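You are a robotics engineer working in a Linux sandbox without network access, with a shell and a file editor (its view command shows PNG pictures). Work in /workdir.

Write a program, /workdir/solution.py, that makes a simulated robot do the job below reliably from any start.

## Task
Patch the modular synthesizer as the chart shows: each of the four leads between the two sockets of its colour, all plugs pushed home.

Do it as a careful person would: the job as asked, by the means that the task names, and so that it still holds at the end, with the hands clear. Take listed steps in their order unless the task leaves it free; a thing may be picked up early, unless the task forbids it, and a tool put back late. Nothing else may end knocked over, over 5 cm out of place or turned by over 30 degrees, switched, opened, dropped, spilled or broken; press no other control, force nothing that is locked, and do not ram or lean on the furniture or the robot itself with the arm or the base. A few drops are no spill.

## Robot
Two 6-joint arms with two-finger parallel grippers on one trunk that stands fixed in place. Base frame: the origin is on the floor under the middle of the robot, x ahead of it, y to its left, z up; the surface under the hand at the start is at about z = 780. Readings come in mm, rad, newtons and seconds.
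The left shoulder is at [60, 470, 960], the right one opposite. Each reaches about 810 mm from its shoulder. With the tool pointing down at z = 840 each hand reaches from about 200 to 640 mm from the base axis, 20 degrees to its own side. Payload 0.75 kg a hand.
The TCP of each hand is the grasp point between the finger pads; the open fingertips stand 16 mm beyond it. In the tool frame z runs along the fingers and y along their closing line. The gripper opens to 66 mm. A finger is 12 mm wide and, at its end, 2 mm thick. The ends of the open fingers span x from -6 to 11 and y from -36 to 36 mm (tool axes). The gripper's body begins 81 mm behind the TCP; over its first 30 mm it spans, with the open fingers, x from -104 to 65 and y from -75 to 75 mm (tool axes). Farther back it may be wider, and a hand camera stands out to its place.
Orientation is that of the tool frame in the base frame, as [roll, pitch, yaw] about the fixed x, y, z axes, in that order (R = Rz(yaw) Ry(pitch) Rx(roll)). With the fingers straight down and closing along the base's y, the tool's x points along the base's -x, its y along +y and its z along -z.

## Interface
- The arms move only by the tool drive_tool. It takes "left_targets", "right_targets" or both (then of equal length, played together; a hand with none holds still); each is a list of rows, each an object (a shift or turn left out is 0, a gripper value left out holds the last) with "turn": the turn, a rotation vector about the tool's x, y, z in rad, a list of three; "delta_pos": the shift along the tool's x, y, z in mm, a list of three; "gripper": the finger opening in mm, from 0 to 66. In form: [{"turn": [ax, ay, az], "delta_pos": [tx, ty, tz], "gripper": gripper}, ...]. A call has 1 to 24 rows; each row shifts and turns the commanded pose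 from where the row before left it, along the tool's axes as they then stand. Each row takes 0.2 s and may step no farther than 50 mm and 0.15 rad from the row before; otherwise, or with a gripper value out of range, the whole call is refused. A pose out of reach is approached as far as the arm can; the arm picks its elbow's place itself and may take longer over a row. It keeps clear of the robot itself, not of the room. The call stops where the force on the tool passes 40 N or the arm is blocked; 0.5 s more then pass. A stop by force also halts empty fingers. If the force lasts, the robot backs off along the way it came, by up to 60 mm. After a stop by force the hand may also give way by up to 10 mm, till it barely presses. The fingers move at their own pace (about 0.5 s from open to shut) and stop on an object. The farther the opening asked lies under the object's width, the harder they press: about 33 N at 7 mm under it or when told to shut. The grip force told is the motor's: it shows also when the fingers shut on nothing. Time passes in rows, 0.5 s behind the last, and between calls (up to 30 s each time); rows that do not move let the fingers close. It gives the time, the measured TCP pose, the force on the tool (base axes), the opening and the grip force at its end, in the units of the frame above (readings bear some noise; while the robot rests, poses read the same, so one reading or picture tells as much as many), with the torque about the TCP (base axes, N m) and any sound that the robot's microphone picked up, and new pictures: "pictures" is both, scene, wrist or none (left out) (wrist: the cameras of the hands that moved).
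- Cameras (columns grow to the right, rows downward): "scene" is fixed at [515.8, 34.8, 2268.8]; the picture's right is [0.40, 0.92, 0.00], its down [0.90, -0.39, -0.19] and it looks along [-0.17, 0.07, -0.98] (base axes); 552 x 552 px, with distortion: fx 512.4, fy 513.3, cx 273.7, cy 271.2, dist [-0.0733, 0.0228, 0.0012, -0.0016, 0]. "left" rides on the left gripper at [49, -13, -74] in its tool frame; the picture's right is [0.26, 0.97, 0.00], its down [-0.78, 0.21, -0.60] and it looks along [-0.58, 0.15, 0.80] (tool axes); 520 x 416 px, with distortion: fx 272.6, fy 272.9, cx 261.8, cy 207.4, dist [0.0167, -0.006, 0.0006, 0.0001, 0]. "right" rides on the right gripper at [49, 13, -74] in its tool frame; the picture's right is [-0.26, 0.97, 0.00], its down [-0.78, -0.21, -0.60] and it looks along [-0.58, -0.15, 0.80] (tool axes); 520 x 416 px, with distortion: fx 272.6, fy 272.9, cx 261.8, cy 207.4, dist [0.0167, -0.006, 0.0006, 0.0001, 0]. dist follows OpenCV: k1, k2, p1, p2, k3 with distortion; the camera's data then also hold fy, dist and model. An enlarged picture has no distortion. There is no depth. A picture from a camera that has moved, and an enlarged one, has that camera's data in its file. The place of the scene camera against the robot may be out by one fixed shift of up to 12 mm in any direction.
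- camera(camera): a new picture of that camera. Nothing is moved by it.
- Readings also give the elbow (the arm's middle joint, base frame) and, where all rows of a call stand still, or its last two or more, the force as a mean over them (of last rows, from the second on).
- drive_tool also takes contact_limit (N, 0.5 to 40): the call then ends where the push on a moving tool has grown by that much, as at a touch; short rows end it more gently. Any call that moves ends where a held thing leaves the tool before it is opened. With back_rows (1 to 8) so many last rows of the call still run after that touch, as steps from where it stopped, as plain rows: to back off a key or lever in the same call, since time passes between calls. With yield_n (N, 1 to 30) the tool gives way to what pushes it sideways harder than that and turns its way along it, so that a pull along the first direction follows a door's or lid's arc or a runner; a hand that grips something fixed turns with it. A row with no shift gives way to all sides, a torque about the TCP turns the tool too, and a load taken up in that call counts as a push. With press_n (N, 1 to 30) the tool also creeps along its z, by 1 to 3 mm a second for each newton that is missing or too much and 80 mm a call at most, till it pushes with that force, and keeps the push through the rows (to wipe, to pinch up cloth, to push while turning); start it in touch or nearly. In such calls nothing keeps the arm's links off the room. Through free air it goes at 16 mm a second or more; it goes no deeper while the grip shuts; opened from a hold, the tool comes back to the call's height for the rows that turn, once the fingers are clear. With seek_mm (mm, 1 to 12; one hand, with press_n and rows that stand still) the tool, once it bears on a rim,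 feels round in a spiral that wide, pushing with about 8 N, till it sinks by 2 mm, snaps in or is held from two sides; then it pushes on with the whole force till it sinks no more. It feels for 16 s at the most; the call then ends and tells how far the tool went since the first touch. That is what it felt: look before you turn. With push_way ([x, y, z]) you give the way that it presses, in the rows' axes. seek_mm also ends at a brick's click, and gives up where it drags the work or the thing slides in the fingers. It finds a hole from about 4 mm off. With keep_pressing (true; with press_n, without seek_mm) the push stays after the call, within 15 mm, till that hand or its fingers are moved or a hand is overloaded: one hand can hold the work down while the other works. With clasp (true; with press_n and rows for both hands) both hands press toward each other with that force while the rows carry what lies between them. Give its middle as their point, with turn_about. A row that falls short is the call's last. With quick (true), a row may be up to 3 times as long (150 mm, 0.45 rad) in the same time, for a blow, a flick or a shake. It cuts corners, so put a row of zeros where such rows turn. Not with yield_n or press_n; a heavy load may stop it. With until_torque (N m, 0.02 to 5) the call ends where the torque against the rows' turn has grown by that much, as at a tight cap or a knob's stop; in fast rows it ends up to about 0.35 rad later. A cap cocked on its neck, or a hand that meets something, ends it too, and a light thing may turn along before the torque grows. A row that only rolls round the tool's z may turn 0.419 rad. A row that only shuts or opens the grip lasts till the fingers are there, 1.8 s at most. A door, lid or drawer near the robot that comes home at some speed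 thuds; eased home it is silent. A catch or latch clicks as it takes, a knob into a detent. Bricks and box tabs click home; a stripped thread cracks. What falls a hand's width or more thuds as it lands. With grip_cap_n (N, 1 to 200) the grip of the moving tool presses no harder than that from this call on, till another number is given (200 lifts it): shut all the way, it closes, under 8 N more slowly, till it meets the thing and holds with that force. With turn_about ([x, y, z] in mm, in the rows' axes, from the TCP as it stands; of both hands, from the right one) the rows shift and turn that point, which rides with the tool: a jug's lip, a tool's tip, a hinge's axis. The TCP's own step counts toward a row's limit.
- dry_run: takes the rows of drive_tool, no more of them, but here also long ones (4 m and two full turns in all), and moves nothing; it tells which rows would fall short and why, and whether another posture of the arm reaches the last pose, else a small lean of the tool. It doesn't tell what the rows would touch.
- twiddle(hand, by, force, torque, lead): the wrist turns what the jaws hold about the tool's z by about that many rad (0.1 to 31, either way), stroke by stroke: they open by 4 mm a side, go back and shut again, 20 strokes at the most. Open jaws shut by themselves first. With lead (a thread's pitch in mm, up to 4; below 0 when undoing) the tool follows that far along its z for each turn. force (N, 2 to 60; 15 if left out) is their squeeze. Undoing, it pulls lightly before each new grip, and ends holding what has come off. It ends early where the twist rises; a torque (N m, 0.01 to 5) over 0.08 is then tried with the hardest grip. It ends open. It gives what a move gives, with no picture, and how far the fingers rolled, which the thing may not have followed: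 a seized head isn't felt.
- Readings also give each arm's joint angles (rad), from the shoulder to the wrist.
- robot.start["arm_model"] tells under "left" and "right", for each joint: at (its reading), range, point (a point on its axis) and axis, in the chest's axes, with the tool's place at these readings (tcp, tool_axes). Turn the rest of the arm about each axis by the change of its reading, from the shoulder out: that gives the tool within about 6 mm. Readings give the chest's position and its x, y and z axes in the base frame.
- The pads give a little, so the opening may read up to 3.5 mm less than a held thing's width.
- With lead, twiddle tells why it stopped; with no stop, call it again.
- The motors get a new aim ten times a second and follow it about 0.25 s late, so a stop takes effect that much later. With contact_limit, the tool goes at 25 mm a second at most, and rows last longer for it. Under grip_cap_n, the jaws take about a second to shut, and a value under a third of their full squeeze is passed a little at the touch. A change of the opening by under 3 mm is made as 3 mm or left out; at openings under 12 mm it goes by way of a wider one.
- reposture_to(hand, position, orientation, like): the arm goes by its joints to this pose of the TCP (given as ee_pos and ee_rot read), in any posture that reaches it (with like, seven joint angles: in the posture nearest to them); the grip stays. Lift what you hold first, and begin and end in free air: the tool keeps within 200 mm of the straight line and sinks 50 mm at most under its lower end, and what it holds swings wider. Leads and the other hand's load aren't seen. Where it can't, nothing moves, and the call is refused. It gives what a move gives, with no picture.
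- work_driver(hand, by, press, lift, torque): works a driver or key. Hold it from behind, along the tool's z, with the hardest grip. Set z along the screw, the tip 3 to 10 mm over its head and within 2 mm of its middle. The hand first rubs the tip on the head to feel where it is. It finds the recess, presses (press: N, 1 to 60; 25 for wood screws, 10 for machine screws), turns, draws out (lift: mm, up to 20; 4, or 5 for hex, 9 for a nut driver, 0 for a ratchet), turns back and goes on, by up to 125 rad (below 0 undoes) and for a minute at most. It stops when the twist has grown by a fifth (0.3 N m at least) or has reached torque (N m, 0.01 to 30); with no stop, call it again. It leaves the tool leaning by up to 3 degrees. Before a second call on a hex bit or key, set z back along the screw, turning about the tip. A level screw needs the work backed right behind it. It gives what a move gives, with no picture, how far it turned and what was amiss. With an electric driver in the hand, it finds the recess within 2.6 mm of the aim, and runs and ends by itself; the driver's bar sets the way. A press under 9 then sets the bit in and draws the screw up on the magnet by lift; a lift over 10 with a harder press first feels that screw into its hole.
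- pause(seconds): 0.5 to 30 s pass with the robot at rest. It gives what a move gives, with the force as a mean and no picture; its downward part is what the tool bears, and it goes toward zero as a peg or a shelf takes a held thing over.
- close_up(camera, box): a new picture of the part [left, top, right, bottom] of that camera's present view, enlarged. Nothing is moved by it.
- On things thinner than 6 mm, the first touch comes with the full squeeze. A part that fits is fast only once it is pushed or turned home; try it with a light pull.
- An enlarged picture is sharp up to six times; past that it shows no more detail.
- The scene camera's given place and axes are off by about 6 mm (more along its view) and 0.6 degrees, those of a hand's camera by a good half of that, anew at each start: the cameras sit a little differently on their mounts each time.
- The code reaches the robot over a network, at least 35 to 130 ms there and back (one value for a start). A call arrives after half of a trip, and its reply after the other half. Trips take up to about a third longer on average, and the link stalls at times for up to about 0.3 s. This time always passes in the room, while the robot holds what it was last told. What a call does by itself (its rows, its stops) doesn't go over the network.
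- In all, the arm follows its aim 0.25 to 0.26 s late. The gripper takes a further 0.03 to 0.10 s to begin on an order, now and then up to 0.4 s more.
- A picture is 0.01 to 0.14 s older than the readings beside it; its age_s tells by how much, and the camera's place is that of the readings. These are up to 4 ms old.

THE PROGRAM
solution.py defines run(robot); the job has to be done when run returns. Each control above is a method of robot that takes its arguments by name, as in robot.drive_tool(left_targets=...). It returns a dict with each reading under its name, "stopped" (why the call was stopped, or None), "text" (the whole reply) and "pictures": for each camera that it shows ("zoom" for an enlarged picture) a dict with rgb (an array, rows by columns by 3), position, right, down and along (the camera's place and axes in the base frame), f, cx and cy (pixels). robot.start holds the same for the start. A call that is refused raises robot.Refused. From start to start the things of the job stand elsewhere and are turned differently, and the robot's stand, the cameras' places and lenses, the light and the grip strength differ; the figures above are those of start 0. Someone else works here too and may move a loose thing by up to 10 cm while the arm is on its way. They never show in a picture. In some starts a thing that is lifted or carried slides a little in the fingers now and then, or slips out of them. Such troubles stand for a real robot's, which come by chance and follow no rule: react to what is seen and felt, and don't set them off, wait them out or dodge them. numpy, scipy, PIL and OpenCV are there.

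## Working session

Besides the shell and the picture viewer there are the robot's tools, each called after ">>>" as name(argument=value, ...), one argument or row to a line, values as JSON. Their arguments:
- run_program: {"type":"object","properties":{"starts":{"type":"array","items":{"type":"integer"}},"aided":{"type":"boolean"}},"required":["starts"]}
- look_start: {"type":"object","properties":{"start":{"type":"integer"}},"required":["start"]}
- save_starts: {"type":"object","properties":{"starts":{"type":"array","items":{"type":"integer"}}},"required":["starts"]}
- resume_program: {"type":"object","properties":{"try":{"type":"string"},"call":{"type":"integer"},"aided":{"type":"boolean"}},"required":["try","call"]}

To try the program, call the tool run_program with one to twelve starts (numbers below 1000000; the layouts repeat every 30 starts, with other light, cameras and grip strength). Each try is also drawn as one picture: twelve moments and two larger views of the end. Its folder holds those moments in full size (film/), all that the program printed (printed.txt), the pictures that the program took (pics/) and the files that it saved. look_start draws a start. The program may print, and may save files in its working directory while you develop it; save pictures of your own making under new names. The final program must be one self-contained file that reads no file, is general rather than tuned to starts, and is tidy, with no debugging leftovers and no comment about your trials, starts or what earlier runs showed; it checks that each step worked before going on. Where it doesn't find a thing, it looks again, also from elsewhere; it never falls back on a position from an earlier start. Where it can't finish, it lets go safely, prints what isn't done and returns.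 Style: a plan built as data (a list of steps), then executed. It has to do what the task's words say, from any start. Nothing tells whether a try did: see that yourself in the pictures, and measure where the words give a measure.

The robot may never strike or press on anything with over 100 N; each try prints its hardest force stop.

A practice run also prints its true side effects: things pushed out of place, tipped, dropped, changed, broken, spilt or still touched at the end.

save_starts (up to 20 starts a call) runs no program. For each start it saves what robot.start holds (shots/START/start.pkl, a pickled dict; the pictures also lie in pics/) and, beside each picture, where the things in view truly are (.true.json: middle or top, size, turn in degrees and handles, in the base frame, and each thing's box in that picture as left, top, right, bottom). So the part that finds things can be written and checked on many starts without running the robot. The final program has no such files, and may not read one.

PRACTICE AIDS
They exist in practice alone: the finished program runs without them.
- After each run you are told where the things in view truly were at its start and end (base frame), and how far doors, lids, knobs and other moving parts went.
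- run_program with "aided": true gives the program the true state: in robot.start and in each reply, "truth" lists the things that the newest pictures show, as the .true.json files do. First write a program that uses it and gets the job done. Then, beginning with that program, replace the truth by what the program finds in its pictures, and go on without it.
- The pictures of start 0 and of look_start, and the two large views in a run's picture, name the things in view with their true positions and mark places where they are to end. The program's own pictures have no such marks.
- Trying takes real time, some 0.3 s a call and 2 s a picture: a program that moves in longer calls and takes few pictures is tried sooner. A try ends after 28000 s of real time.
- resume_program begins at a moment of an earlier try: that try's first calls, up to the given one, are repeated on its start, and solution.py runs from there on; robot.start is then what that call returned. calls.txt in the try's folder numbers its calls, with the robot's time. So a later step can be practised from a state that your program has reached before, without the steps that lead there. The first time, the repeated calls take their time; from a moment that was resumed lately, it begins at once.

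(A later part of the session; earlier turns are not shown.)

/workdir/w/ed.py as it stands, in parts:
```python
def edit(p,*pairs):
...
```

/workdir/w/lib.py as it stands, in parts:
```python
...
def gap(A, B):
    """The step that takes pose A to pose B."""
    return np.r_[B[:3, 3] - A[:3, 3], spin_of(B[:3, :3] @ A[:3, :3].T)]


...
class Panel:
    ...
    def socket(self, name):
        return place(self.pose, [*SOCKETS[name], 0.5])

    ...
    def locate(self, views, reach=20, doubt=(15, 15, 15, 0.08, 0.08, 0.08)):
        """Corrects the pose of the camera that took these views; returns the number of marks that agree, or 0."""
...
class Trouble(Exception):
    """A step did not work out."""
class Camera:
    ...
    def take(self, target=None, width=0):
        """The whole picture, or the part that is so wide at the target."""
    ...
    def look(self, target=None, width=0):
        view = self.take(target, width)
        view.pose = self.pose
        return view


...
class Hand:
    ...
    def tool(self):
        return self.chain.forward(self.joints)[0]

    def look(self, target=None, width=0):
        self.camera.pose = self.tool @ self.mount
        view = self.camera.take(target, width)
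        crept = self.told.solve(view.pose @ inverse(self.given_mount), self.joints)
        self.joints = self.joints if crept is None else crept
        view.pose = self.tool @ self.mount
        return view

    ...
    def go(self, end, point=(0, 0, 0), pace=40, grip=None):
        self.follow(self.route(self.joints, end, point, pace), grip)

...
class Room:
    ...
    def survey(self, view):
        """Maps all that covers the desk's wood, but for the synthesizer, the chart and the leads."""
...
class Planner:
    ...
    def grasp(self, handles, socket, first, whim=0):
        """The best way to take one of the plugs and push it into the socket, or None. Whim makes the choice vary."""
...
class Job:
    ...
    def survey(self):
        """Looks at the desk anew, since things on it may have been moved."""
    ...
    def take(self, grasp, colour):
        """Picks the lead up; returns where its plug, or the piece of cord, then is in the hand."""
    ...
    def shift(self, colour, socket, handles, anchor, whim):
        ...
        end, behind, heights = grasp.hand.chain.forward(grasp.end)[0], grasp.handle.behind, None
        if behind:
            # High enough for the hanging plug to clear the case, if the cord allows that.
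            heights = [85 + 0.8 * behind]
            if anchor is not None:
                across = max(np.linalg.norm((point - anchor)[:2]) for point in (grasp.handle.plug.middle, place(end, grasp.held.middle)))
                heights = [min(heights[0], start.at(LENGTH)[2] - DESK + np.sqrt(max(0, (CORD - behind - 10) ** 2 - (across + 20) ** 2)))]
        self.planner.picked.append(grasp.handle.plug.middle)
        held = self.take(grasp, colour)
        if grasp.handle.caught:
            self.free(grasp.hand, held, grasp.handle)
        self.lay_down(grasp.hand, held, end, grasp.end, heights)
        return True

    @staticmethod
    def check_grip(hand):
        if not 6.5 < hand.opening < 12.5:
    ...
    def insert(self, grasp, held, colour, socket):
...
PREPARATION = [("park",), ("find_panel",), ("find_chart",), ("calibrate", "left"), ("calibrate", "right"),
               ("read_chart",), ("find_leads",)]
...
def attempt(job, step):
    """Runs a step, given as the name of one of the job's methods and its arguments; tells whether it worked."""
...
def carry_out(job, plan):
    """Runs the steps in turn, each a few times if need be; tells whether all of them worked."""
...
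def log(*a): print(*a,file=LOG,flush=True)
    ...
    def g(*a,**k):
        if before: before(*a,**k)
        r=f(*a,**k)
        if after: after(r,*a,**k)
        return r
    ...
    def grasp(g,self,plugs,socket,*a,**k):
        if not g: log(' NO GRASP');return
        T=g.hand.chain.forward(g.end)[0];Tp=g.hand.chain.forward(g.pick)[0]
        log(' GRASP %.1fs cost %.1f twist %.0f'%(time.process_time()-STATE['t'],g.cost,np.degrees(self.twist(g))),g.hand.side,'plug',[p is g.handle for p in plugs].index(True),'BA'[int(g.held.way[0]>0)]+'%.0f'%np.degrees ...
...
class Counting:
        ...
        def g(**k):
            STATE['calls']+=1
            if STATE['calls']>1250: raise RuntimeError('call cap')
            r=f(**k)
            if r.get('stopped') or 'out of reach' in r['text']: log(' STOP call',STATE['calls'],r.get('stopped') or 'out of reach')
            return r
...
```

```bash
cd /workdir; python - <<'E'
import sys;sys.path.insert(0,'w')
from ed import edit
edit('src/g_job.py',('''            held = self.take(grasp, colour)
        del self.room.filled[socket], self.heights[socket]
''','''            held = self.take(grasp, colour)
            view = self.look(grasp.hand, self.panel.socket(socket), 260)
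            if not self.panel.locate([view], 8) or np.linalg.norm(gap(grasp.hand.tool @ grasp.hand.mount, view.pose)[:3]) > 6:
                grasp.hand.go(self.carried[3], pace=5)
                self.carried = None
                raise Trouble("the synthesizer seems to come up with the plug")
        del self.room.filled[socket], self.heights[socket]
'''))
E
cat >> w/hooks.py <<'E'
_take=Job.take
def take2(self,g,*a):
    r=_take(self,g,*a);log('  lifted F',g.hand.force,'rise %.1f'%(g.hand.tool[2,3]-self.carried[2][2,3]+2));return r
Job.take=take2
E
sh w/mk.sh
cat > solution.py <<'E'
import sys;sys.path.insert(0,'/workdir/w')
import lib
from lib import *
def test(robot):
    job=Job(robot)
    all(carry_out(job,[s]) for s in PREPARATION)
    plan=job.plan()[:2]
    carry_out(job,plan)
    for _,c,s in plan[::-1]:
        attempt(job,('pull_out',c,s)) or attempt(job,('recover',))
        print('after pull',s,job.room.filled,job.heights)
        job.survey()
lib._run=test
E
```

```text
(no output)
```

>>> run_program(
  starts=[25,20,26,21,23,24],
)

```text
start 25: the program ran to its end; ended at 440 s after 234 calls; force stops 1, the hardest at 46 N; side effects: none; picture: runs/051_start25/film.png
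truly, at the start (base frame, mm): red patch lead middle [288.0, 366.0, 783.0]; red patch plug middle [326.0, 275.0, 785.0], turned -137.0 degrees; red patch plug middle [362.0, 301.0, 785.0], turned -137.0 degrees; green patch lead middle [443.0, 410.0, 783.0]; green patch plug middle [424.0, 312.0, 785.0], turned -161.0 degrees; green patch plug middle [468.0, 314.0, 785.0], turned -167.0 degrees; yellow patch lead middle [322.0, -281.0, 783.0]; yellow patch plug middle [307.0, -183.0, 785.0], turned -175.0 degrees; yellow patch plug middle [351.0, -186.0, 785.0], turned -173.0 degrees; blue patch lead middle [464.0, -291.0, 783.0]; blue patch plug middle [442.0, -194.0, 785.0], turned -140.0 degrees; blue patch plug middle [486.0, -194.0, 785.0], turned -131.0 degrees; output knob middle [471.0, -52.0, 838.0], turned to -0.0 degrees (shut -135.0, open 135.0); envelope knob middle [472.0, 7.0, 838.0], turned to -0.0 degrees (shut -135.0, open 135.0); filter knob middle [474.0, 66.0, 838.0], turned to -0.0 degrees (shut -135.0, open 135.0); wobble knob middle [477.0, 184.0, 838.0], turned to -0.0 degrees (shut -135.0, open 135.0)
truly, at the end (base frame, mm): red patch lead middle [288.0, 366.0, 783.0]; red patch plug middle [326.0, 275.0, 785.0], turned -137.0 degrees; red patch plug middle [362.0, 301.0, 785.0], turned -137.0 degrees; green patch lead middle [443.0, 410.0, 783.0]; green patch plug middle [424.0, 312.0, 785.0], turned -161.0 degrees; green patch plug middle [468.0, 314.0, 785.0], turned -167.0 degrees; yellow patch lead middle [333.0, 183.0, 799.0]; yellow patch plug middle [365.0, 120.0, 825.0], turned -168.0 degrees; yellow patch plug middle [363.0, 161.0, 786.0], turned 4.0 degrees; blue patch lead middle [464.0, -318.0, 783.0]; blue patch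 plug middle [459.0, -227.0, 785.0], turned -47.0 degrees; blue patch plug middle [491.0, -219.0, 785.0], turned 172.0 degrees; wobble knob middle [440.0, 84.0, 838.0], turned to 0.0 degrees (shut -135.0, open 135.0)
truly, parts that move: output knob turns from -135 (shut) to 135 (open) degrees: -0 at the start, -0 to -0 on the way, 0 at the end; envelope knob turns from -135 (shut) to 135 (open) degrees: -0 at the start, -0 to -0 on the way, 0 at the end; filter knob turns from -135 (shut) to 135 (open) degrees: -0 at the start, -0 to -0 on the way, -0 at the end; wobble knob turns from -135 (shut) to 135 (open) degrees: -0 at the start, -0 to -0 on the way, 0 at the end; oscillator knob turns from -135 (shut) to 135 (open) degrees: -0 at the start, -0 to -0 on the way, 0 at the end; step four button slides from 0 (shut) to 3 (open) mm: -0 at the start, -0 to -0 on the way, -0 at the end; step three button slides from 0 (shut) to 3 (open) mm: -0 at the start, -0 to -0 on the way, -0 at the end; drums channel fader slides from 0 (shut) to 72 (open) mm: 0 at the start, 0 to 0 on the way, 0 at the end
pull_out yellow output in: stopped in row 6 (right hand): the force on the tool passed its limit at 46 N (the readings are from after the stop); the commanded pose is now the measured one
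after pull output in {'filter out': 'yellow'} {'filter out': np.float64(0.46764590800398764)}
after pull filter out {} {}

start 20: the program ran to its end; ended at 414 s after 226 calls; force stops 1, the hardest at 43 N; side effects: none; picture: runs/051_start20/film.png
truly, at the start (base frame, mm): red patch lead middle [405.0, 287.0, 783.0]; red patch plug middle [354.0, 202.0, 785.0], turned -178.0 degrees; red patch plug middle [395.0, 189.0, 785.0], turned 179.0 degrees; green patch lead middle [513.0, 327.0, 783.0]; green patch plug middle [460.0, 243.0, 785.0], turned 177.0 degrees; green patch plug middle [501.0, 228.0, 785.0], turned 172.0 degrees; yellow patch lead middle [360.0, -337.0, 783.0]; yellow patch plug middle [344.0, -239.0, 785.0], turned -175.0 degrees; yellow patch plug middle [388.0, -242.0, 785.0], turned -173.0 degrees; blue patch lead middle [535.0, -380.0, 783.0]; blue patch plug middle [463.0, -311.0, 785.0], turned -137.0 degrees; blue patch plug middle [500.0, -287.0, 785.0], turned -128.0 degrees; wobble knob middle [490.0, 91.0, 838.0], turned to -0.0 degrees (shut -135.0, open 135.0); oscillator knob middle [486.0, 32.0, 838.0], turned to -0.0 degrees (shut -135.0, open 135.0); output knob middle [476.0, -145.0, 838.0], turned to -0.0 degrees (shut -135.0, open 135.0); filter knob middle [483.0, -27.0, 838.0], turned to -0.0 degrees (shut -135.0, open 135.0)
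truly, at the end (base frame, mm): red patch lead middle [357.0, -22.0, 828.0]; red patch plug middle [410.0, 77.0, 805.0], turned 131.0 degrees; red patch plug middle [327.0, -31.0, 786.0], turned 59.0 degrees; green patch lead middle [513.0, 327.0, 783.0]; green patch plug middle [460.0, 243.0, 785.0], turned 177.0 degrees; green patch plug middle [501.0, 228.0, 785.0], turned 172.0 degrees; yellow patch lead middle [334.0, -353.0, 783.0]; yellow patch plug middle [345.0, -244.0, 785.0], turned 54.0 degrees; yellow patch plug middle [403.0, -289.0, 785.0], turned -76.0 degrees; blue patch lead middle [535.0, -380.0, 783.0]; blue patch plug middle [463.0, -311.0, 785.0], turned -137.0 degrees; blue patch plug middle [500.0, -287.0, 785.0], turned -128.0 degrees; output knob middle [481.0, -219.0, 838.0], turned to 0.0 degrees (shut -135.0, open 135.0); modular synthesizer middle [436.0, -103.0, 806.0], turned -88.0 degrees
truly, parts that move: wobble knob turns from -135 (shut) to 135 (open) degrees: -0 at the start, -0 to -0 on the way, 0 at the end; oscillator knob turns from -135 (shut) to 135 (open) degrees: -0 at the start, -0 to -0 on the way, 0 at the end; output knob turns from -135 (shut) to 135 (open) degrees: -0 at the start, -0 to -0 on the way, 0 at the end; filter knob turns from -135 (shut) to 135 (open) degrees: -0 at the start, -0 to -0 on the way, 0 at the end; envelope knob turns from -135 (shut) to 135 (open) degrees: -0 at the start, -0 to -0 on the way, 0 at the end; step one button slides from 0 (shut) to 3 (open) mm: -0 at the start, -0 to -0 on the way, -0 at the end; step two button slides from 0 (shut) to 3 (open) mm: -0 at the start, -0 to -0 on the way, -0 at the end; step three button slides from 0 (shut) to 3 (open) mm: -0 at the start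, -0 to -0 on the way, -0 at the end
after pull oscillator out {'filter in': 'red'} {'filter in': np.float64(0.028992315754408082)}
pull_out red filter in: stopped in row 5 (right hand): the force on the tool passed its limit at 43 N (the readings are from after the stop); the commanded pose is now the measured one
after pull filter in {} {}

start 26: the program crashed; ended at 365 s after 196 calls; force stops 0; side effects: patch red b is still touched; picture: runs/051_start26/film.png
truly, at the start (base frame, mm): red patch lead middle [467.0, 298.0, 783.0]; red patch plug middle [432.0, 205.0, 785.0], turned -168.0 degrees; red patch plug middle [475.0, 199.0, 785.0], turned -170.0 degrees; green patch lead middle [597.0, 282.0, 783.0]; green patch plug middle [564.0, 189.0, 785.0], turned -169.0 degrees; green patch plug middle [608.0, 184.0, 785.0], turned -175.0 degrees; yellow patch lead middle [446.0, -386.0, 783.0]; yellow patch plug middle [453.0, -287.0, 785.0], turned -27.0 degrees; yellow patch plug middle [495.0, -300.0, 785.0], turned 164.0 degrees; blue patch lead middle [570.0, -343.0, 783.0]; blue patch plug middle [536.0, -250.0, 785.0], turned -163.0 degrees; blue patch plug middle [579.0, -245.0, 785.0], turned -154.0 degrees; wobble knob middle [522.0, 90.0, 838.0], turned to -0.0 degrees (shut -135.0, open 135.0); output knob middle [518.0, -146.0, 838.0], turned to -0.0 degrees (shut -135.0, open 135.0); oscillator knob middle [521.0, 31.0, 838.0], turned to -0.0 degrees (shut -135.0, open 135.0); envelope knob middle [519.0, -87.0, 838.0], turned to -0.0 degrees (shut -135.0, open 135.0)
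truly, at the end (base frame, mm): red patch lead middle [469.0, 99.0, 871.0]; red patch plug middle [441.0, 221.0, 790.0], turned 164.0 degrees; red patch plug middle [447.0, 5.0, 843.0], turned 163.0 degrees; green patch lead middle [597.0, 282.0, 783.0]; green patch plug middle [564.0, 189.0, 785.0], turned -169.0 degrees; green patch plug middle [608.0, 184.0, 785.0], turned -175.0 degrees; yellow patch lead middle [446.0, -386.0, 783.0]; yellow patch plug middle [453.0, -287.0, 785.0], turned -27.0 degrees; yellow patch plug middle [495.0, -300.0, 785.0], turned 164.0 degrees; blue patch lead middle [570.0, -343.0, 783.0]; blue patch plug middle [536.0, -250.0, 785.0], turned -163.0 degrees; blue patch plug middle [579.0, -245.0, 785.0], turned -154.0 degrees; modular synthesizer middle [460.0, -5.0, 806.0], turned -89.0 degrees; filter knob middle [500.0, -4.0, 838.0], turned to -0.0 degrees (shut -135.0, open 135.0); oscillator knob middle [499.0, 55.0, 838.0], turned to -0.0 degrees (shut -135.0, open 135.0); envelope knob middle [501.0, -63.0, 838.0], turned to -0.0 degrees (shut -135.0, open 135.0)
truly, parts that move: wobble knob turns from -135 (shut) to 135 (open) degrees: -0 at the start, -0 to -0 on the way, -0 at the end; output knob turns from -135 (shut) to 135 (open) degrees: -0 at the start, -0 to -0 on the way, -0 at the end; oscillator knob turns from -135 (shut) to 135 (open) degrees: -0 at the start, -0 to -0 on the way, -0 at the end; envelope knob turns from -135 (shut) to 135 (open) degrees: -0 at the start, -0 to -0 on the way, -0 at the end; filter knob turns from -135 (shut) to 135 (open) degrees: -0 at the start, -0 to -0 on the way, -0 at the end; drums channel fader slides from 0 (shut) to 72 (open) mm: 0 at the start, 0 to 0 on the way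, 0 at the end; tape channel fader slides from 0 (shut) to 72 (open) mm: 0 at the start, 0 to 0 on the way, 0 at the end; step one button slides from 0 (shut) to 3 (open) mm: -0 at the start, -0 to -0 on the way, -0 at the end
after pull oscillator out {'filter in': 'red'} {'filter in': np.float64(0.2051487131941485)}
pull_out red filter in: stopped in row 4 (left hand): the arm was blocked; the commanded pose is now the measured one
recover: stopped in row 4 (left hand): the arm was blocked; the commanded pose is now the measured one
after pull filter in {} {}
Traceback (most recent call last):
  File "/workdir/w/lib.py", line 2198, in run
    _run(Counting(robot))
    ~~~~^^^^^^^^^^^^^^^^^
  File "solution.py", line 12, in test
    job.survey()
    ~~~~~~~~~~^^
  File "/workdir/w/lib.py", line 2121, in g
    r=f(*a,**k)
  File "/workdir/w/lib.py", line 1524, in survey
    self.park()
    ~~~~~~~~~^^
  File "/workdir/w/lib.py", line 1470, in park
    self.travel(hand, hand.parked)
    ~~~~~~~~~~~^^^^^^^^^^^^^^^^^^^
  File "/workdir/w/lib.py", line 1462, in travel
    hand.follow(self.planner.way_to(hand, end, held, pace, heights)[1], grip)
    ~~~~~~~~~~~^^^^^^^^^^^^^^^^^^^^^^^^^^^^^^^^^^^^^^^^^^^^^^^^^^^^^^^^^^^^^^
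  File "/workdir/w/lib.py", line 582, in follow
    self.send(aims, grip)
    ~~~~~~~~~^^^^^^^^^^^^
  File "/workdir/w/lib.py", line 562, in send
    raise Trouble(reply["stopped"] or "a pose was out of reach")
lib.Trouble: stopped in row 6 (left hand): the arm was blocked; the commanded pose is now the measured one

start 21: the program ran to its end; ended at 388 s after 207 calls; force stops 0; side effects: none; picture: runs/051_start21/film.png
truly, at the start (base frame, mm): red patch lead middle [391.0, 266.0, 783.0]; red patch plug middle [359.0, 172.0, 785.0], turned -166.0 degrees; red patch plug middle [402.0, 168.0, 785.0], turned -168.0 degrees; green patch lead middle [480.0, 242.0, 783.0]; green patch plug middle [499.0, 145.0, 785.0], turned -139.0 degrees; green patch plug middle [539.0, 163.0, 785.0], turned -144.0 degrees; yellow patch lead middle [402.0, -416.0, 783.0]; yellow patch plug middle [372.0, -322.0, 785.0], turned -167.0 degrees; yellow patch plug middle [416.0, -318.0, 785.0], turned -164.0 degrees; blue patch lead middle [481.0, -421.0, 783.0]; blue patch plug middle [486.0, -322.0, 785.0], turned 174.0 degrees; blue patch plug middle [528.0, -334.0, 785.0], turned -177.0 degrees; wobble knob middle [515.0, 23.0, 838.0], turned to -0.0 degrees (shut -135.0, open 135.0); oscillator knob middle [500.0, -34.0, 838.0], turned to -0.0 degrees (shut -135.0, open 135.0); modular synthesizer middle [446.0, -81.0, 806.0], turned -105.0 degrees; filter knob middle [485.0, -91.0, 838.0], turned to -0.0 degrees (shut -135.0, open 135.0)
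truly, at the end (base frame, mm): red patch lead middle [393.0, -140.0, 846.0]; red patch plug middle [319.0, -244.0, 800.0], turned 179.0 degrees; red patch plug middle [434.0, -59.0, 845.0], turned 164.0 degrees; green patch lead middle [480.0, 242.0, 783.0]; green patch plug middle [499.0, 145.0, 785.0], turned -139.0 degrees; green patch plug middle [539.0, 163.0, 785.0], turned -144.0 degrees; yellow patch lead middle [402.0, -416.0, 783.0]; yellow patch plug middle [372.0, -322.0, 785.0], turned -167.0 degrees; yellow patch plug middle [416.0, -318.0, 785.0], turned -164.0 degrees; blue patch lead middle [481.0, -421.0, 783.0]; blue patch plug middle [486.0, -322.0, 785.0], turned 174.0 degrees; blue patch plug middle [528.0, -334.0, 785.0], turned -177.0 degrees; output knob middle [451.0, -200.0, 838.0], turned to -0.0 degrees (shut -135.0, open 135.0); envelope knob middle [466.0, -143.0, 838.0], turned to -0.0 degrees (shut -135.0, open 135.0)
truly, parts that move: wobble knob turns from -135 (shut) to 135 (open) degrees: -0 at the start, -0 to -0 on the way, 0 at the end; oscillator knob turns from -135 (shut) to 135 (open) degrees: -0 at the start, -0 to -0 on the way, -0 at the end; filter knob turns from -135 (shut) to 135 (open) degrees: -0 at the start, -0 to -0 on the way, -0 at the end; output knob turns from -135 (shut) to 135 (open) degrees: -0 at the start, -0 to -0 on the way, -0 at the end; envelope knob turns from -135 (shut) to 135 (open) degrees: -0 at the start, -0 to -0 on the way, -0 at the end; step five button slides from 0 (shut) to 3 (open) mm: -0 at the start, -0 to -0 on the way, -0 at the end; step four button slides from 0 (shut) to 3 (open) mm: -0 at the start, -0 to -0 on the way, -0 at the end; step one button slides from 0 (shut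) to 3 (open) mm: -0 at the start, -0 to -0 on the way, -0 at the end
after pull oscillator out {'filter in': 'red'} {'filter in': np.float64(-0.020818149425622323)}
pull_out red filter in: the synthesizer seems to come up with the plug
after pull filter in {'filter in': 'red'} {'filter in': np.float64(-0.020818149425622323)}

start 23: the program crashed; ended at 382 s after 217 calls; force stops 0; side effects: patch yellow b is still touched; picture: runs/051_start23/film.png
truly, at the start (base frame, mm): red patch lead middle [353.0, 247.0, 783.0]; red patch plug middle [353.0, 148.0, 785.0], turned -146.0 degrees; red patch plug middle [396.0, 158.0, 785.0], turned -149.0 degrees; green patch lead middle [544.0, 255.0, 783.0]; green patch plug middle [514.0, 161.0, 785.0], turned -168.0 degrees; green patch plug middle [558.0, 157.0, 785.0], turned -173.0 degrees; yellow patch lead middle [405.0, -398.0, 783.0]; yellow patch plug middle [400.0, -299.0, 785.0], turned 179.0 degrees; yellow patch plug middle [443.0, -307.0, 785.0], turned -179.0 degrees; blue patch lead middle [500.0, -419.0, 783.0]; blue patch plug middle [512.0, -320.0, 785.0], turned 171.0 degrees; blue patch plug middle [553.0, -335.0, 785.0], turned 180.0 degrees; wobble knob middle [494.0, 47.0, 838.0], turned to -0.0 degrees (shut -135.0, open 135.0); oscillator knob middle [500.0, -11.0, 838.0], turned to -0.0 degrees (shut -135.0, open 135.0); filter knob middle [507.0, -70.0, 838.0], turned to -0.0 degrees (shut -135.0, open 135.0); modular synthesizer middle [467.0, -74.0, 806.0], turned -84.0 degrees
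truly, at the end (base frame, mm): red patch lead middle [353.0, 247.0, 783.0]; red patch plug middle [353.0, 148.0, 785.0], turned -146.0 degrees; red patch plug middle [396.0, 158.0, 785.0], turned -149.0 degrees; green patch lead middle [544.0, 255.0, 783.0]; green patch plug middle [514.0, 161.0, 785.0], turned -168.0 degrees; green patch plug middle [558.0, 157.0, 785.0], turned -173.0 degrees; yellow patch lead middle [462.0, -167.0, 860.0]; yellow patch plug middle [444.0, -298.0, 789.0], turned 44.0 degrees; yellow patch plug middle [415.0, -67.0, 845.0], turned -28.0 degrees; blue patch lead middle [500.0, -419.0, 783.0]; blue patch plug middle [512.0, -320.0, 785.0], turned 171.0 degrees; blue patch plug middle [553.0, -335.0, 785.0], turned 180.0 degrees; modular synthesizer middle [443.0, -48.0, 806.0], turned -91.0 degrees; filter knob middle [483.0, -49.0, 838.0], turned to -0.0 degrees (shut -135.0, open 135.0); envelope knob middle [482.0, -108.0, 838.0], turned to -0.0 degrees (shut -135.0, open 135.0); oscillator knob middle [484.0, 10.0, 838.0], turned to -0.0 degrees (shut -135.0, open 135.0)
truly, parts that move: wobble knob turns from -135 (shut) to 135 (open) degrees: -0 at the start, -0 to -0 on the way, -0 at the end; oscillator knob turns from -135 (shut) to 135 (open) degrees: -0 at the start, -0 to -0 on the way, -0 at the end; filter knob turns from -135 (shut) to 135 (open) degrees: -0 at the start, -0 to -0 on the way, -0 at the end; envelope knob turns from -135 (shut) to 135 (open) degrees: -0 at the start, -0 to -0 on the way, -0 at the end; output knob turns from -135 (shut) to 135 (open) degrees: -0 at the start, -0 to -0 on the way, -0 at the end; spare channel fader slides from 0 (shut) to 72 (open) mm: 0 at the start, 0 to 0 on the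 way, 0 at the end; guitar channel fader slides from 0 (shut) to 72 (open) mm: 0 at the start, 0 to 0 on the way, 0 at the end; master fader slides from 0 (shut) to 72 (open) mm: 0 at the start, 0 to 0 on the way, 0 at the end
after pull output in {'filter out': 'yellow'} {'filter out': np.float64(0.25534007860733254)}
pull_out yellow filter out: stopped in row 5 (left hand): the arm was blocked; the commanded pose is now the measured one
recover: stopped in row 5 (left hand): the arm was blocked; the commanded pose is now the measured one
after pull filter out {} {}
Traceback (most recent call last):
  File "/workdir/w/lib.py", line 2198, in run
    _run(Counting(robot))
    ~~~~^^^^^^^^^^^^^^^^^
  File "solution.py", line 12, in test
    job.survey()
    ~~~~~~~~~~^^
  File "/workdir/w/lib.py", line 2121, in g
    r=f(*a,**k)
  File "/workdir/w/lib.py", line 1524, in survey
    self.park()
    ~~~~~~~~~^^
  File "/workdir/w/lib.py", line 1470, in park
    self.travel(hand, hand.parked)
    ~~~~~~~~~~~^^^^^^^^^^^^^^^^^^^
  File "/workdir/w/lib.py", line 1462, in travel
    hand.follow(self.planner.way_to(hand, end, held, pace, heights)[1], grip)
    ~~~~~~~~~~~^^^^^^^^^^^^^^^^^^^^^^^^^^^^^^^^^^^^^^^^^^^^^^^^^^^^^^^^^^^^^^
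  File "/workdir/w/lib.py", line 582, in follow
    self.send(aims, grip)
    ~~~~~~~~~^^^^^^^^^^^^
  File "/workdir/w/lib.py", line 562, in send
    raise Trouble(reply["stopped"] or "a pose was out of reach")
lib.Trouble: stopped in row 5 (left hand): the arm was blocked; the commanded pose is now the measured one

start 24: the program ran to its end; ended at 409 s after 208 calls; force stops 0; side effects: none; picture: runs/051_start24/film.png
truly, at the start (base frame, mm): red patch lead middle [291.0, 335.0, 783.0]; red patch plug middle [312.0, 238.0, 785.0], turned -141.0 degrees; red patch plug middle [352.0, 257.0, 785.0], turned -139.0 degrees; green patch lead middle [494.0, 353.0, 783.0]; green patch plug middle [441.0, 270.0, 785.0], turned 177.0 degrees; green patch plug middle [483.0, 255.0, 785.0], turned 172.0 degrees; yellow patch lead middle [301.0, -332.0, 783.0]; yellow patch plug middle [331.0, -237.0, 785.0], turned -30.0 degrees; yellow patch plug middle [369.0, -260.0, 785.0], turned 141.0 degrees; blue patch lead middle [514.0, -301.0, 783.0]; blue patch plug middle [475.0, -210.0, 785.0], turned -160.0 degrees; blue patch plug middle [518.0, -202.0, 785.0], turned -151.0 degrees; output knob middle [447.0, -100.0, 838.0], turned to -0.0 degrees (shut -135.0, open 135.0); envelope knob middle [452.0, -42.0, 838.0], turned to -0.0 degrees (shut -135.0, open 135.0); wobble knob middle [467.0, 135.0, 838.0], turned to -0.0 degrees (shut -135.0, open 135.0); oscillator knob middle [462.0, 76.0, 838.0], turned to -0.0 degrees (shut -135.0, open 135.0)
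truly, at the end (base frame, mm): red patch lead middle [437.0, 295.0, 789.0]; red patch plug middle [465.0, 260.0, 793.0], turned 34.0 degrees; red patch plug middle [408.0, 281.0, 788.0], turned -20.0 degrees; green patch lead middle [495.0, 353.0, 783.0]; green patch plug middle [441.0, 270.0, 785.0], turned 165.0 degrees; green patch plug middle [483.0, 255.0, 785.0], turned -21.0 degrees; yellow patch lead middle [301.0, -332.0, 783.0]; yellow patch plug middle [331.0, -237.0, 785.0], turned -30.0 degrees; yellow patch plug middle [369.0, -260.0, 785.0], turned 141.0 degrees; blue patch lead middle [514.0, -301.0, 783.0]; blue patch plug middle [475.0, -210.0, 785.0], turned -160.0 degrees; blue patch plug middle [518.0, -202.0, 785.0], turned -151.0 degrees; wobble knob middle [468.0, 168.0, 838.0], turned to -0.0 degrees (shut -135.0, open 135.0); oscillator knob middle [461.0, 110.0, 838.0], turned to -0.0 degrees (shut -135.0, open 135.0); modular synthesizer middle [414.0, 56.0, 806.0], turned -97.0 degrees; output knob middle [440.0, -66.0, 838.0], turned to -0.0 degrees (shut -135.0, open 135.0)
truly, parts that move: output knob turns from -135 (shut) to 135 (open) degrees: -0 at the start, -0 to -0 on the way, -0 at the end; envelope knob turns from -135 (shut) to 135 (open) degrees: -0 at the start, -0 to -0 on the way, -0 at the end; wobble knob turns from -135 (shut) to 135 (open) degrees: -0 at the start, -0 to -0 on the way, -0 at the end; oscillator knob turns from -135 (shut) to 135 (open) degrees: -0 at the start, -0 to -0 on the way, -0 at the end; filter knob turns from -135 (shut) to 135 (open) degrees: -0 at the start, -0 to -0 on the way, -0 at the end; step one button slides from 0 (shut) to 3 (open) mm: -0 at the start, -0 to -0 on the way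, -0 at the end; step two button slides from 0 (shut) to 3 (open) mm: -0 at the start, -0 to -0 on the way, -0 at the end; step three button slides from 0 (shut) to 3 (open) mm: -0 at the start, -0 to -0 on the way, -0 at the end
after pull oscillator out {'filter in': 'red'} {'filter in': np.float64(0.5194205698265932)}
after pull filter in {} {}
```

```bash
cd /workdir; for s in 25 20 26 21 23 24; do echo == $s; grep -A12 "PULL" runs/051_start$s/log.txt | grep -E "PULL|SHIFT|lifted|took|locate [0-9]|NOLOC|STOP|TROUBLE" | cut -c1-170; done; grep lifted runs/051_start2*/log.txt | cut -c1-80 | head -30
```

```text
== 25
STEP reseat PULL yellow output in
  locate 84 [0.13 0.09 0.  ] [-0.    0.   -0.02]
 SHIFT c2 b0 R B60 to [251.2   0.2 -35.2] [ 0.95  0.11 -0.3 ]
  lifted F [ 0.1 -0.5 -2.2] rise 32.9
  took [ 3.19 -0.   12.96] [-0.87  0.    0.5 ] planned [ 1.94  0.   13.15] open 9.2
  NOLOC 12 [ 0.35  0.75 -0.04] [-0.15 -0.06  0.15]
 STOP call 198 stopped in row 6 (right hand): the force on the tool passed its limit at 46 N (the readings are from after the stop); the commanded pose is now the measure
 TROUBLE stopped in row 6 (right hand): the force on the tool passed its limit at 46 N (the readings are from after the stop); the commanded pose is now the measured one 
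  NOLOC 0 [0. 0. 0.] [0. 0. 0.]
STEP reseat PULL yellow filter out
  locate 79 [-0.05 -0.01  0.  ] [-0. -0.  0.]
 SHIFT c5 b0 L B60 to [-220.    0.  -42.] [ 0.88 -0.48  0.  ]
  lifted F [ 0.4 -1.9 -2.3] rise 30.0
  took [ 2.59  0.   12.13] [-0.87 -0.    0.5 ] planned [ 1.94  0.   13.15] open 9.2
  locate 22 [ 1.77 -1.4  -0.09] [-0.    0.05  0.25]
  locate 87 [-0.26 -1.15  0.  ] [-0.   -0.    0.31]
== 20
STEP reseat PULL red oscillator out
  locate 83 [ 0.06 -0.01 -0.  ] [ 0.    0.   -0.01]
 SHIFT c2 b0 L A60 to [-251.2  -40.1  -35.2] [-0.95 -0.11 -0.3 ]
  lifted F [ 1.9 -2.1 -2.3] rise 31.4
STEP reseat PULL red filter in
  locate 84 [ 0.05 -0.01 -0.  ] [ 0.    0.   -0.01]
 SHIFT c4 b0 R A60 to [220.   0. -42.] [-1.  0.  0.]
  lifted F [-0.2 -0.1 -2.6] rise 28.6
  took [ 1.9   0.   12.04] [ 0.86 -0.    0.5 ] planned [ 3.56  0.   13.15] open 9.1
  locate 30 [ 0.27 -0.01 -0.22] [-0.02 -0.01 -0.1 ]
== 26
STEP reseat PULL red oscillator out
  locate 87 [ 0.03  0.02 -0.  ] [ 0.  0. -0.]
 SHIFT c2 b0 L A60 to [-251.2  -40.1  -35.2] [-0.95 -0.11 -0.3 ]
  lifted F [ 1.7 -3.2 -2.6] rise 36.3
  took [ 2.28 -0.   13.13] [0.87 0.   0.5 ] planned [ 3.56  0.   13.15] open 9.7
  locate 37 [ 0.24  0.09 -0.  ] [-0.02  0.03 -0.06]
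  locate 87 [ 0.03  0.02 -0.  ] [ 0.  0. -0.]
STEP reseat PULL red filter in
  locate 87 [ 0.03  0.02 -0.  ] [ 0.    0.   -0.01]
 SHIFT c4 b0 L B60 to [-220.    0.  -42.] [ 1.  0. -0.]
  lifted F [ 10.  -13.3 -16.2] rise 1.8
  took [ 3.42  0.   12.7 ] [-0.87  0.    0.5 ] planned [ 1.94  0.   13.15] open 9.3
  locate 40 [ 1.3  -0.83 -0.53] [ 0.02  0.01 -0.06]
 STOP call 190 stopped in row 4 (left hand): the arm was blocked; the commanded pose is now the measured one
 TROUBLE stopped in row 4 (left hand): the arm was blocked; the commanded pose is now the measured one ['follow', 'send']
 STOP call 193 stopped in row 4 (left hand): the arm was blocked; the commanded pose is now the measured one
== 21
STEP reseat PULL red oscillator out
  locate 80 [ 0.06  0.12 -0.  ] [ 0.   -0.    0.02]
 SHIFT c3 b0 R B60 to [221.2 -80.4 -35.2] [ 0.92 -0.27 -0.3 ]
  lifted F [ 0.4  2.2 -2.8] rise 30.8
  took [ 4.43  0.   11.98] [-0.87 -0.    0.5 ] planned [ 1.94  0.   13.15] open 9.7
  locate 31 [-0.31 -0.38 -0.54] [ 0.06  0.08 -0.06]
STEP reseat PULL red filter in
  locate 81 [ 0.06  0.11 -0.  ] [ 0.   -0.    0.02]
 SHIFT c4 b0 L A60 to [-220.  -40.  -42.] [ 1.  0. -0.]
  lifted F [  9.1 -16.3 -13.3] rise 1.3
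  took [ 2.98 -0.   12.78] [0.87 0.   0.49] planned [ 3.56  0.   13.15] open 9.2
  locate 28 [ 4.5  -4.62  0.35] [ 0.05  0.03 -0.32]
== 23
STEP reseat PULL yellow output in
  locate 81 [ 0.11 -0.    0.  ] [-0.    0.   -0.01]
 SHIFT c2 b0 R A60 to [251.2 -40.1 -35.2] [ 0.95 -0.05 -0.3 ]
  lifted F [ 0.1  0.3 -2.7] rise 33.7
  took [ 2.61 -0.   12.28] [0.87 0.   0.5 ] planned [ 3.56  0.   13.15] open 9.2
  NOLOC 9 [ 0.74  0.22 -0.27] [-0.02  0.04 -0.01]
  locate 83 [0.2 0.2 0. ] [-0.    0.    0.04]
STEP reseat PULL yellow filter out
  locate 84 [0.2 0.2 0. ] [-0.    0.    0.04]
 SHIFT c4 b0 L A60 to [-220.   -0.  -42.] [ 1.  0. -0.]
  lifted F [  9.4 -14.5 -12.5] rise 1.1
== 24
STEP reseat PULL red oscillator out
  locate 82 [ 0.05  0.22 -0.  ] [ 0.   -0.    0.02]
 SHIFT c3 b0 L B60 to [-251.2  -40.1  -35.2] [-0.95 -0.11 -0.3 ]
  lifted F [ 0.5 -0.5 -2.7] rise 31.6
  took [ 3.7   0.   12.99] [-0.87  0.    0.5 ] planned [ 1.94  0.   13.15] open 9.4
  locate 40 [-0.15 -0.3  -0.03] [-0.02 -0.06  0.03]
  NOLOC 0 [0. 0. 0.] [0. 0. 0.]
  locate 85 [ 0.76 -4.67 -0.  ] [ 0.   -0.   -0.94]
STEP reseat PULL red filter in
  locate 85 [-0. -0. -0.] [ 0. -0. -0.]
 SHIFT c4 b0 L B60 to [-220.  -40.  -42.] [1. 0. 0.]
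  lifted F [-0.4  0.  -2.7] rise 30.7
  took [ 3.92  0.   11.74] [-0.87 -0.    0.5 ] planned [ 1.94  0.   13.15] open 9.4
  locate 32 [-0.28  0.04 -0.26] [-0.07 -0.17 -0.02]
runs/051_start20/log.txt:  lifted F [ 0.   0.  -2.6] rise 32.6
runs/051_start20/log.txt:  lifted F [ 0.  -0.5 -2.9] rise 31.0
runs/051_start20/log.txt:  lifted F [ 1.9 -2.1 -2.3] rise 31.4
runs/051_start20/log.txt:  lifted F [-0.2 -0.1 -2.6] rise 28.6
runs/051_start21/log.txt:  lifted F [-0.5  0.9 -1.8] rise 34.7
runs/051_start21/log.txt:  lifted F [ 0.3 -0.7 -2.9] rise 26.5
runs/051_start21/log.txt:  lifted F [ 0.4  2.2 -2.8] rise 30.8
runs/051_start21/log.txt:  lifted F [  9.1 -16.3 -13.3] rise 1.3
runs/051_start23/log.txt:  lifted F [ 2.   0.4 -1.4] rise 34.3
runs/051_start23/log.txt:  lifted F [-1.2  0.2 -1.8] rise 29.6
runs/051_start23/log.txt:  lifted F [ 0.1  0.3 -2.7] rise 33.7
runs/051_start23/log.txt:  lifted F [  9.4 -14.5 -12.5] rise 1.1
runs/051_start24/log.txt:  lifted F [-0.1  1.1 -1.9] rise 36.2
runs/051_start24/log.txt:  lifted F [-0.1 -0.2 -1.4] rise 30.6
runs/051_start24/log.txt:  lifted F [ 0.5 -0.5 -2.7] rise 31.6
runs/051_start24/log.txt:  lifted F [-0.4  0.  -2.7] rise 30.7
runs/051_start25/log.txt:  lifted F [-0.8 -0.1 -2.4] rise 34.2
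runs/051_start25/log.txt:  lifted F [ 0.3  0.3 -3.4] rise 30.4
runs/051_start25/log.txt:  lifted F [ 0.1 -0.5 -2.2] rise 32.9
runs/051_start25/log.txt:  lifted F [ 0.4 -1.9 -2.3] rise 30.0
runs/051_start26/log.txt:  lifted F [ 0.8 -0.2 -2.5] rise 30.9
runs/051_start26/log.txt:  lifted F [-3.6  1.1 -0.3] rise 32.0
runs/051_start26/log.txt:  lifted F [ 1.7 -3.2 -2.6] rise 36.3
runs/051_start26/log.txt:  lifted F [ 10.  -13.3 -16.2] rise 1.8
```

```bash
cd /workdir; ls runs/051_start20/ runs/051_start20/film; grep -A40 "PULL red filter in" runs/051_start20/log.txt | grep -v "NOLOC 0" | cut -c1-200 | head -30; tail -32 runs/051_start20/calls.txt; sed -n 1,160p src/e_room.py
```

```text
runs/051_start20/:
calls.txt
film
film.png
fits
job0045.pkl
job0113.pkl
log.txt
pics
printed.txt
s01.png
s02.png
s03.png
s04.png
s05.png
s06.png
s07.png
solution.py

runs/051_start20/film:
00_0s.png
01_13s.png
02_39s.png
03_66s.png
04_101s.png
05_136s.png
06_162s.png
07_202s.png
08_247s.png
09_313s.png
10_369s.png
11_414s.png
STEP reseat PULL red filter in
  locate 84 [ 0.05 -0.01 -0.  ] [ 0.    0.   -0.01]
  locate chart 0.82 [417.65 540.59 835.  ] False
SURVEY 6
  mapped 0
 SHIFT c4 b0 R A60 to [220.   0. -42.] [-1.  0.  0.]
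  fit 34 follow_plug red [-14.  -12.   13.3] [ 0. -0. -1.] moved [-0.04 -0.   -0.18] 0.1 deg [0.96]
   edge F1 miss [ 0.42 -1.28 -1.31] z 843.2 rot [-5.6   1.74 -0.89] F [0.9 1.3 0.8]  
   edge F1 miss [ 0.13 -0.09 -1.53] z 843.0 rot [-1.04  3.58  1.91] F [-0.3  0.8 -0.5]  
  fit 35 follow_plug red [-14.  -12.   13.3] [ 0.01 -0.   -1.  ] moved [ 0.    0.02 -0.02] 0.5 deg [0.9]
  lifted F [-0.2 -0.1 -2.6] rise 28.6
  took [ 1.9   0.   12.04] [ 0.86 -0.    0.5 ] planned [ 3.56  0.   13.15] open 9.1
  locate 30 [ 0.27 -0.01 -0.22] [-0.02 -0.01 -0.1 ]
 STOP call 213 stopped in row 5 (right hand): the force on the tool passed its limit at 43 N (the readings are from after the stop); the commanded pose is now the measured one
 TROUBLE stopped in row 5 (right hand): the force on the tool passed its limit at 43 N (the readings are from after the stop); the commanded pose is now the measured one ['follow', 'send']
  locate panel 0.97 [423.12 -97.99 830.  ]
  locate 84 [-1.27 -0.38 -0.  ] [0.   0.   0.14]
  locate chart 0.82 [417.5  541.59 835.  ] False
SURVEY 7
195 348.5 s close_up
196 349.2 s close_up
197 349.4 s camera
198 349.5 s close_up
199 350.2 s close_up
200 367.4 s drive_tool
201 369.4 s drive_tool
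202 370.6 s drive_tool
203 370.7 s close_up
204 372.0 s drive_tool
205 372.8 s drive_tool
206 373.6 s drive_tool
207 373.7 s close_up
208 375.6 s drive_tool
209 377.2 s drive_tool
210 377.3 s close_up
211 383.2 s drive_tool
212 387.4 s drive_tool
213 388.9 s drive_tool
214 389.7 s reposture_to
215 391.3 s drive_tool
216 396.9 s drive_tool
217 401.1 s drive_tool
218 402.9 s drive_tool
219 404.6 s drive_tool
220 406.2 s drive_tool
221 411.6 s drive_tool
222 412.4 s drive_tool
223 412.6 s camera
224 412.6 s close_up
225 413.5 s close_up
226 414.3 s close_up


# ---------------------------------------------------------------- the chart and the other things on the desk

class Chart:
    """The card that leans on the desk. It shows the panel's sockets, coloured where a lead goes."""

    HALF = np.array([160.0, 102.0])
    LEAN = pose(spin([np.radians(32), 0, 0]))
    HEIGHT = 55.0

    def __init__(self):
        self.pose = None
        # How well it fitted the scene camera's picture when it was found.
        self.match = 0

    @staticmethod
    def dot(socket):
        u, v = SOCKETS[socket]
        return np.array([1.03 * u - 0.5, 1.27 * v - 15, 0])

    def face(self, step):
        u, v = np.meshgrid(np.arange(-185, 185.1, step), np.arange(-127, 127.1, step))
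        face = np.where((abs(u) < self.HALF[0]) & (abs(v) < self.HALF[1]), 5.3, 4.0)
        face[(abs(abs(abs(u) - 61) - 61) < 29.5) & (v > -95) & (v < 66)] = 5.0
        return cv2.GaussianBlur(face.astype(np.float32), (0, 0), 0.7)

    def fits(self, view, levels, step, reach):
        """The best fit of the card where it leans on each of the level frames, best first: (score, pose)."""
        image, face, eye, found = np.log(view.rgb[..., 2].astype(np.float32) + 30), self.face(step), view.pose[:3, 3], []
        for level in levels:
            score, T = view.search(image, face, step, [level @ self.LEAN], reach)
            sight = T[:3, 3] - eye
            found.append((score, pose(T[:3, :3], eye + sight * (DESK + self.HEIGHT - eye[2]) / sight[2])))
        return sorted(found, key=score_of, reverse=True)

    def candidates(self, view):
        """The few places on the desk at which a view shows something like the card."""
        levels = [level @ pose(position=(0, back, 0))
                  for level in facing_robot(DESK + self.HEIGHT)[::2] for back in range(-420, 421, 35)]
        found = []
        for _, T in self.fits(view, levels, 5, (1000, 170)):
            if all(np.linalg.norm((T - other)[:3, 3]) > 150 for other in found):
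                found.append(T)
        return found[:3]

    def refine(self, view, T):
        """The best fit near a pose: (score, pose)."""
        for step, turn in ((3, 0.05), (1.5, 0.012)):
            levels = [nudged(T @ inverse(self.LEAN), (0, 0, 0, 0, 0, turn * k)) for k in range(-3, 4)]
            score, T = self.fits(view, levels, step, (230, 200))[0]
        return score, T

    def read(self, view, T):
        """The two sockets of each colour on a card at about this pose, or None if the view does not show them."""
        us, vs = np.arange(-170, 170), np.arange(-100, 10)
        colours = np.stack([tint(view, colour) > 0 for colour in COLOURS], -1).astype(np.float32)
        covered = cv2.blur(view.flatten(colours, T, us, vs)[0], (9, 9))
        # The pattern of sockets is slid, turned and stretched till most colour lies on it.
        slides = range(-12, 13, 2)
        u, v, turn, stretch = np.array(list(itertools.product(slides, slides, np.arange(-2, 3) / 50, (0.97, 1, 1.03)))).T[..., None]
        across, up, _ = np.array([self.dot(socket) for socket in SOCKETS]).T
        shares = covered[np.round(up + v + turn * across - vs[0]).astype(int), np.round(stretch * across + u - us[0]).astype(int)]
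        best = shares[np.sort(shares, 1)[:, -2:].sum((1, 2)).argmax()]
        pairs = {colour: list(itertools.compress(SOCKETS, best[:, k] > 0.6)) for k, colour in enumerate(COLOURS)}
        return pairs if all(len(pair) == 2 for pair in pairs.values()) else None


def from_post(points, foot, radius, height):
    across = np.linalg.norm(points[..., :2] - foot[:2], axis=-1)
    return from_box(np.stack([across, points[..., 2] - foot[2]], -1), (-radius, -99), (radius, height))


class Room:
    """What a hand has to keep clear of."""

    STEP = 4.0
    XS, YS = np.arange(100, 900, STEP), np.arange(-900, 900, STEP)
    # Other gear on the desk is taken to be this high.
    GEAR_HEIGHT = 70.0

    def __init__(self, panel, chart):
        self.panel, self.chart = panel, chart
        self.from_gear = None
        # The sockets in which plugs stand, with their colours.
        self.filled = {}
        # Points along the cords that start from those plugs, but for the lead in hand.
        self.cords = np.empty((0, 3))

    def survey(self, view):
        """Maps all that covers the desk's wood, but for the synthesizer, the chart and the leads."""
        a, b = hues(view.rgb)
        brown, glare = (b - a > -0.1) & (b - 1.5 * a < 0.22), view.rgb[..., 0] > 251
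        wood = brown & (glare | (a > 0.43 * np.median(a[brown & (a > 0.2) & (view.rgb[..., 0] > 100)])))
        x, y = np.meshgrid(self.XS, self.YS)
        gear = np.ones(x.shape, bool)
        for height in (35, 0):
            points = np.stack([x, y, np.full(x.shape, DESK + height)], -1)
            bare = view.sample(wood.astype(np.float32), view.project(points)) > 0.5
            sight = unit(view.pose[:3, 3] - points)
            known = np.min([self.from_known(points + sight * length) for length in range(0, 121, 15)], axis=0) < 12
            gear &= ~bare & ~known
        kernel = cv2.getStructuringElement(cv2.MORPH_ELLIPSE, (5, 5))
        open_desk = cv2.morphologyEx(bare.astype(np.uint8), cv2.MORPH_OPEN, kernel, iterations=2)
        edge = np.median(self.XS[open_desk[abs(self.YS) < 450].argmax(1)])
        gear = (gear & (x > edge + 15)).astype(np.uint8)
        # What is no wider than a plug with its shadow is not gear.
        for operation, times in ((cv2.MORPH_OPEN, 1), (cv2.MORPH_CLOSE, 1), (cv2.MORPH_OPEN, 2), (cv2.MORPH_CLOSE, 3)):
            gear = cv2.morphologyEx(gear, operation, kernel, iterations=times)
        self.from_gear = self.STEP * (cv2.distanceTransform(1 - gear, cv2.DIST_L2, 5) - cv2.distanceTransform(gear, cv2.DIST_L2, 5))

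    def from_known(self, points):
        on_panel = place(inverse(self.panel.pose), points)
        on_chart = place(inverse(self.chart.pose), points)
        footprint = place(self.chart.LEAN, on_chart)
        half = self.chart.HALF * (1, self.chart.LEAN[1, 1])
        chart = np.maximum(on_chart[..., 2], from_box(footprint, (*-half, -99), (*half, self.chart.HEIGHT)))
        return np.minimum(from_box(on_panel, (*-CASE, -99), (*CASE, 0)), chart)

    def solid(self, points):
        return (self.from_known(points) < -2) | (points[..., 2] < DESK - 2)

    def from_cords(self, points):
        return cKDTree(self.cords).query(points)[0]

    def from_arches(self, points):
        """How far points are from the space in which cords arch."""
        space = from_box(place(inverse(self.panel.pose), points), (-240, -110, -99), (240, 90, 120))
        return np.minimum(space, self.from_cords(points) - 22)

    def lookup(self, grid, points):
        cells = np.round((points[..., :2] - (self.XS[0], self.YS[0])) / self.STEP).astype(int)
        return grid[cells[..., 1].clip(0, len(self.YS) - 1), cells[..., 0].clip(0, len(self.XS) - 1)]

    def caught(self, cords):
        """For the traces from the ends of a loose lead, after how many points each runs in under other gear, or None."""
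        broken = all(len(cord) * CORD_STEP < CORD - 20 for cord in cords)
        for cord in cords:
            outside = np.where(cord[:, 2] < DESK + 15, self.lookup(self.from_gear, cord), np.inf)[:int(CORD / CORD_STEP)]
            if broken and outside[-1] < 40:
                yield len(cord)
            else:
                yield 1 + np.argmax(outside < 5) if outside.min() < -3 else None

    def away_from_gear(self, point):
        rows, columns = np.nonzero(self.from_gear < 0)
        steps = point[:2] - np.stack([self.XS[columns], self.YS[rows]], 1)
        return heading(bearing(steps[np.linalg.norm(steps, axis=1) < 110].sum(0)))

    def clearance(self, points, but=None):
        """How far points are from all things, but for the plug in the socket named."""
        across, above = self.lookup(self.from_gear, points), points[..., 2] - DESK - self.GEAR_HEIGHT
        gear = np.hypot(np.maximum(across, 0), np.maximum(above, 0)) + np.minimum(np.maximum(across, above), 0)
        posts = [from_post(points, foot, 10, 17) for foot in place(self.panel.pose, np.pad(KNOBS, ((0, 0), (0, 1))))]
        posts += [from_post(points, self.panel.socket(socket), radius, height)
                  for socket in self.filled if socket != but for radius, height in ((RADIUS, 26), (2.5, 42))]
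        return np.min([points[..., 2] - DESK, self.from_known(points), gear,
                       from_box(points, *ROBOT_BASE), *posts], axis=0)
```

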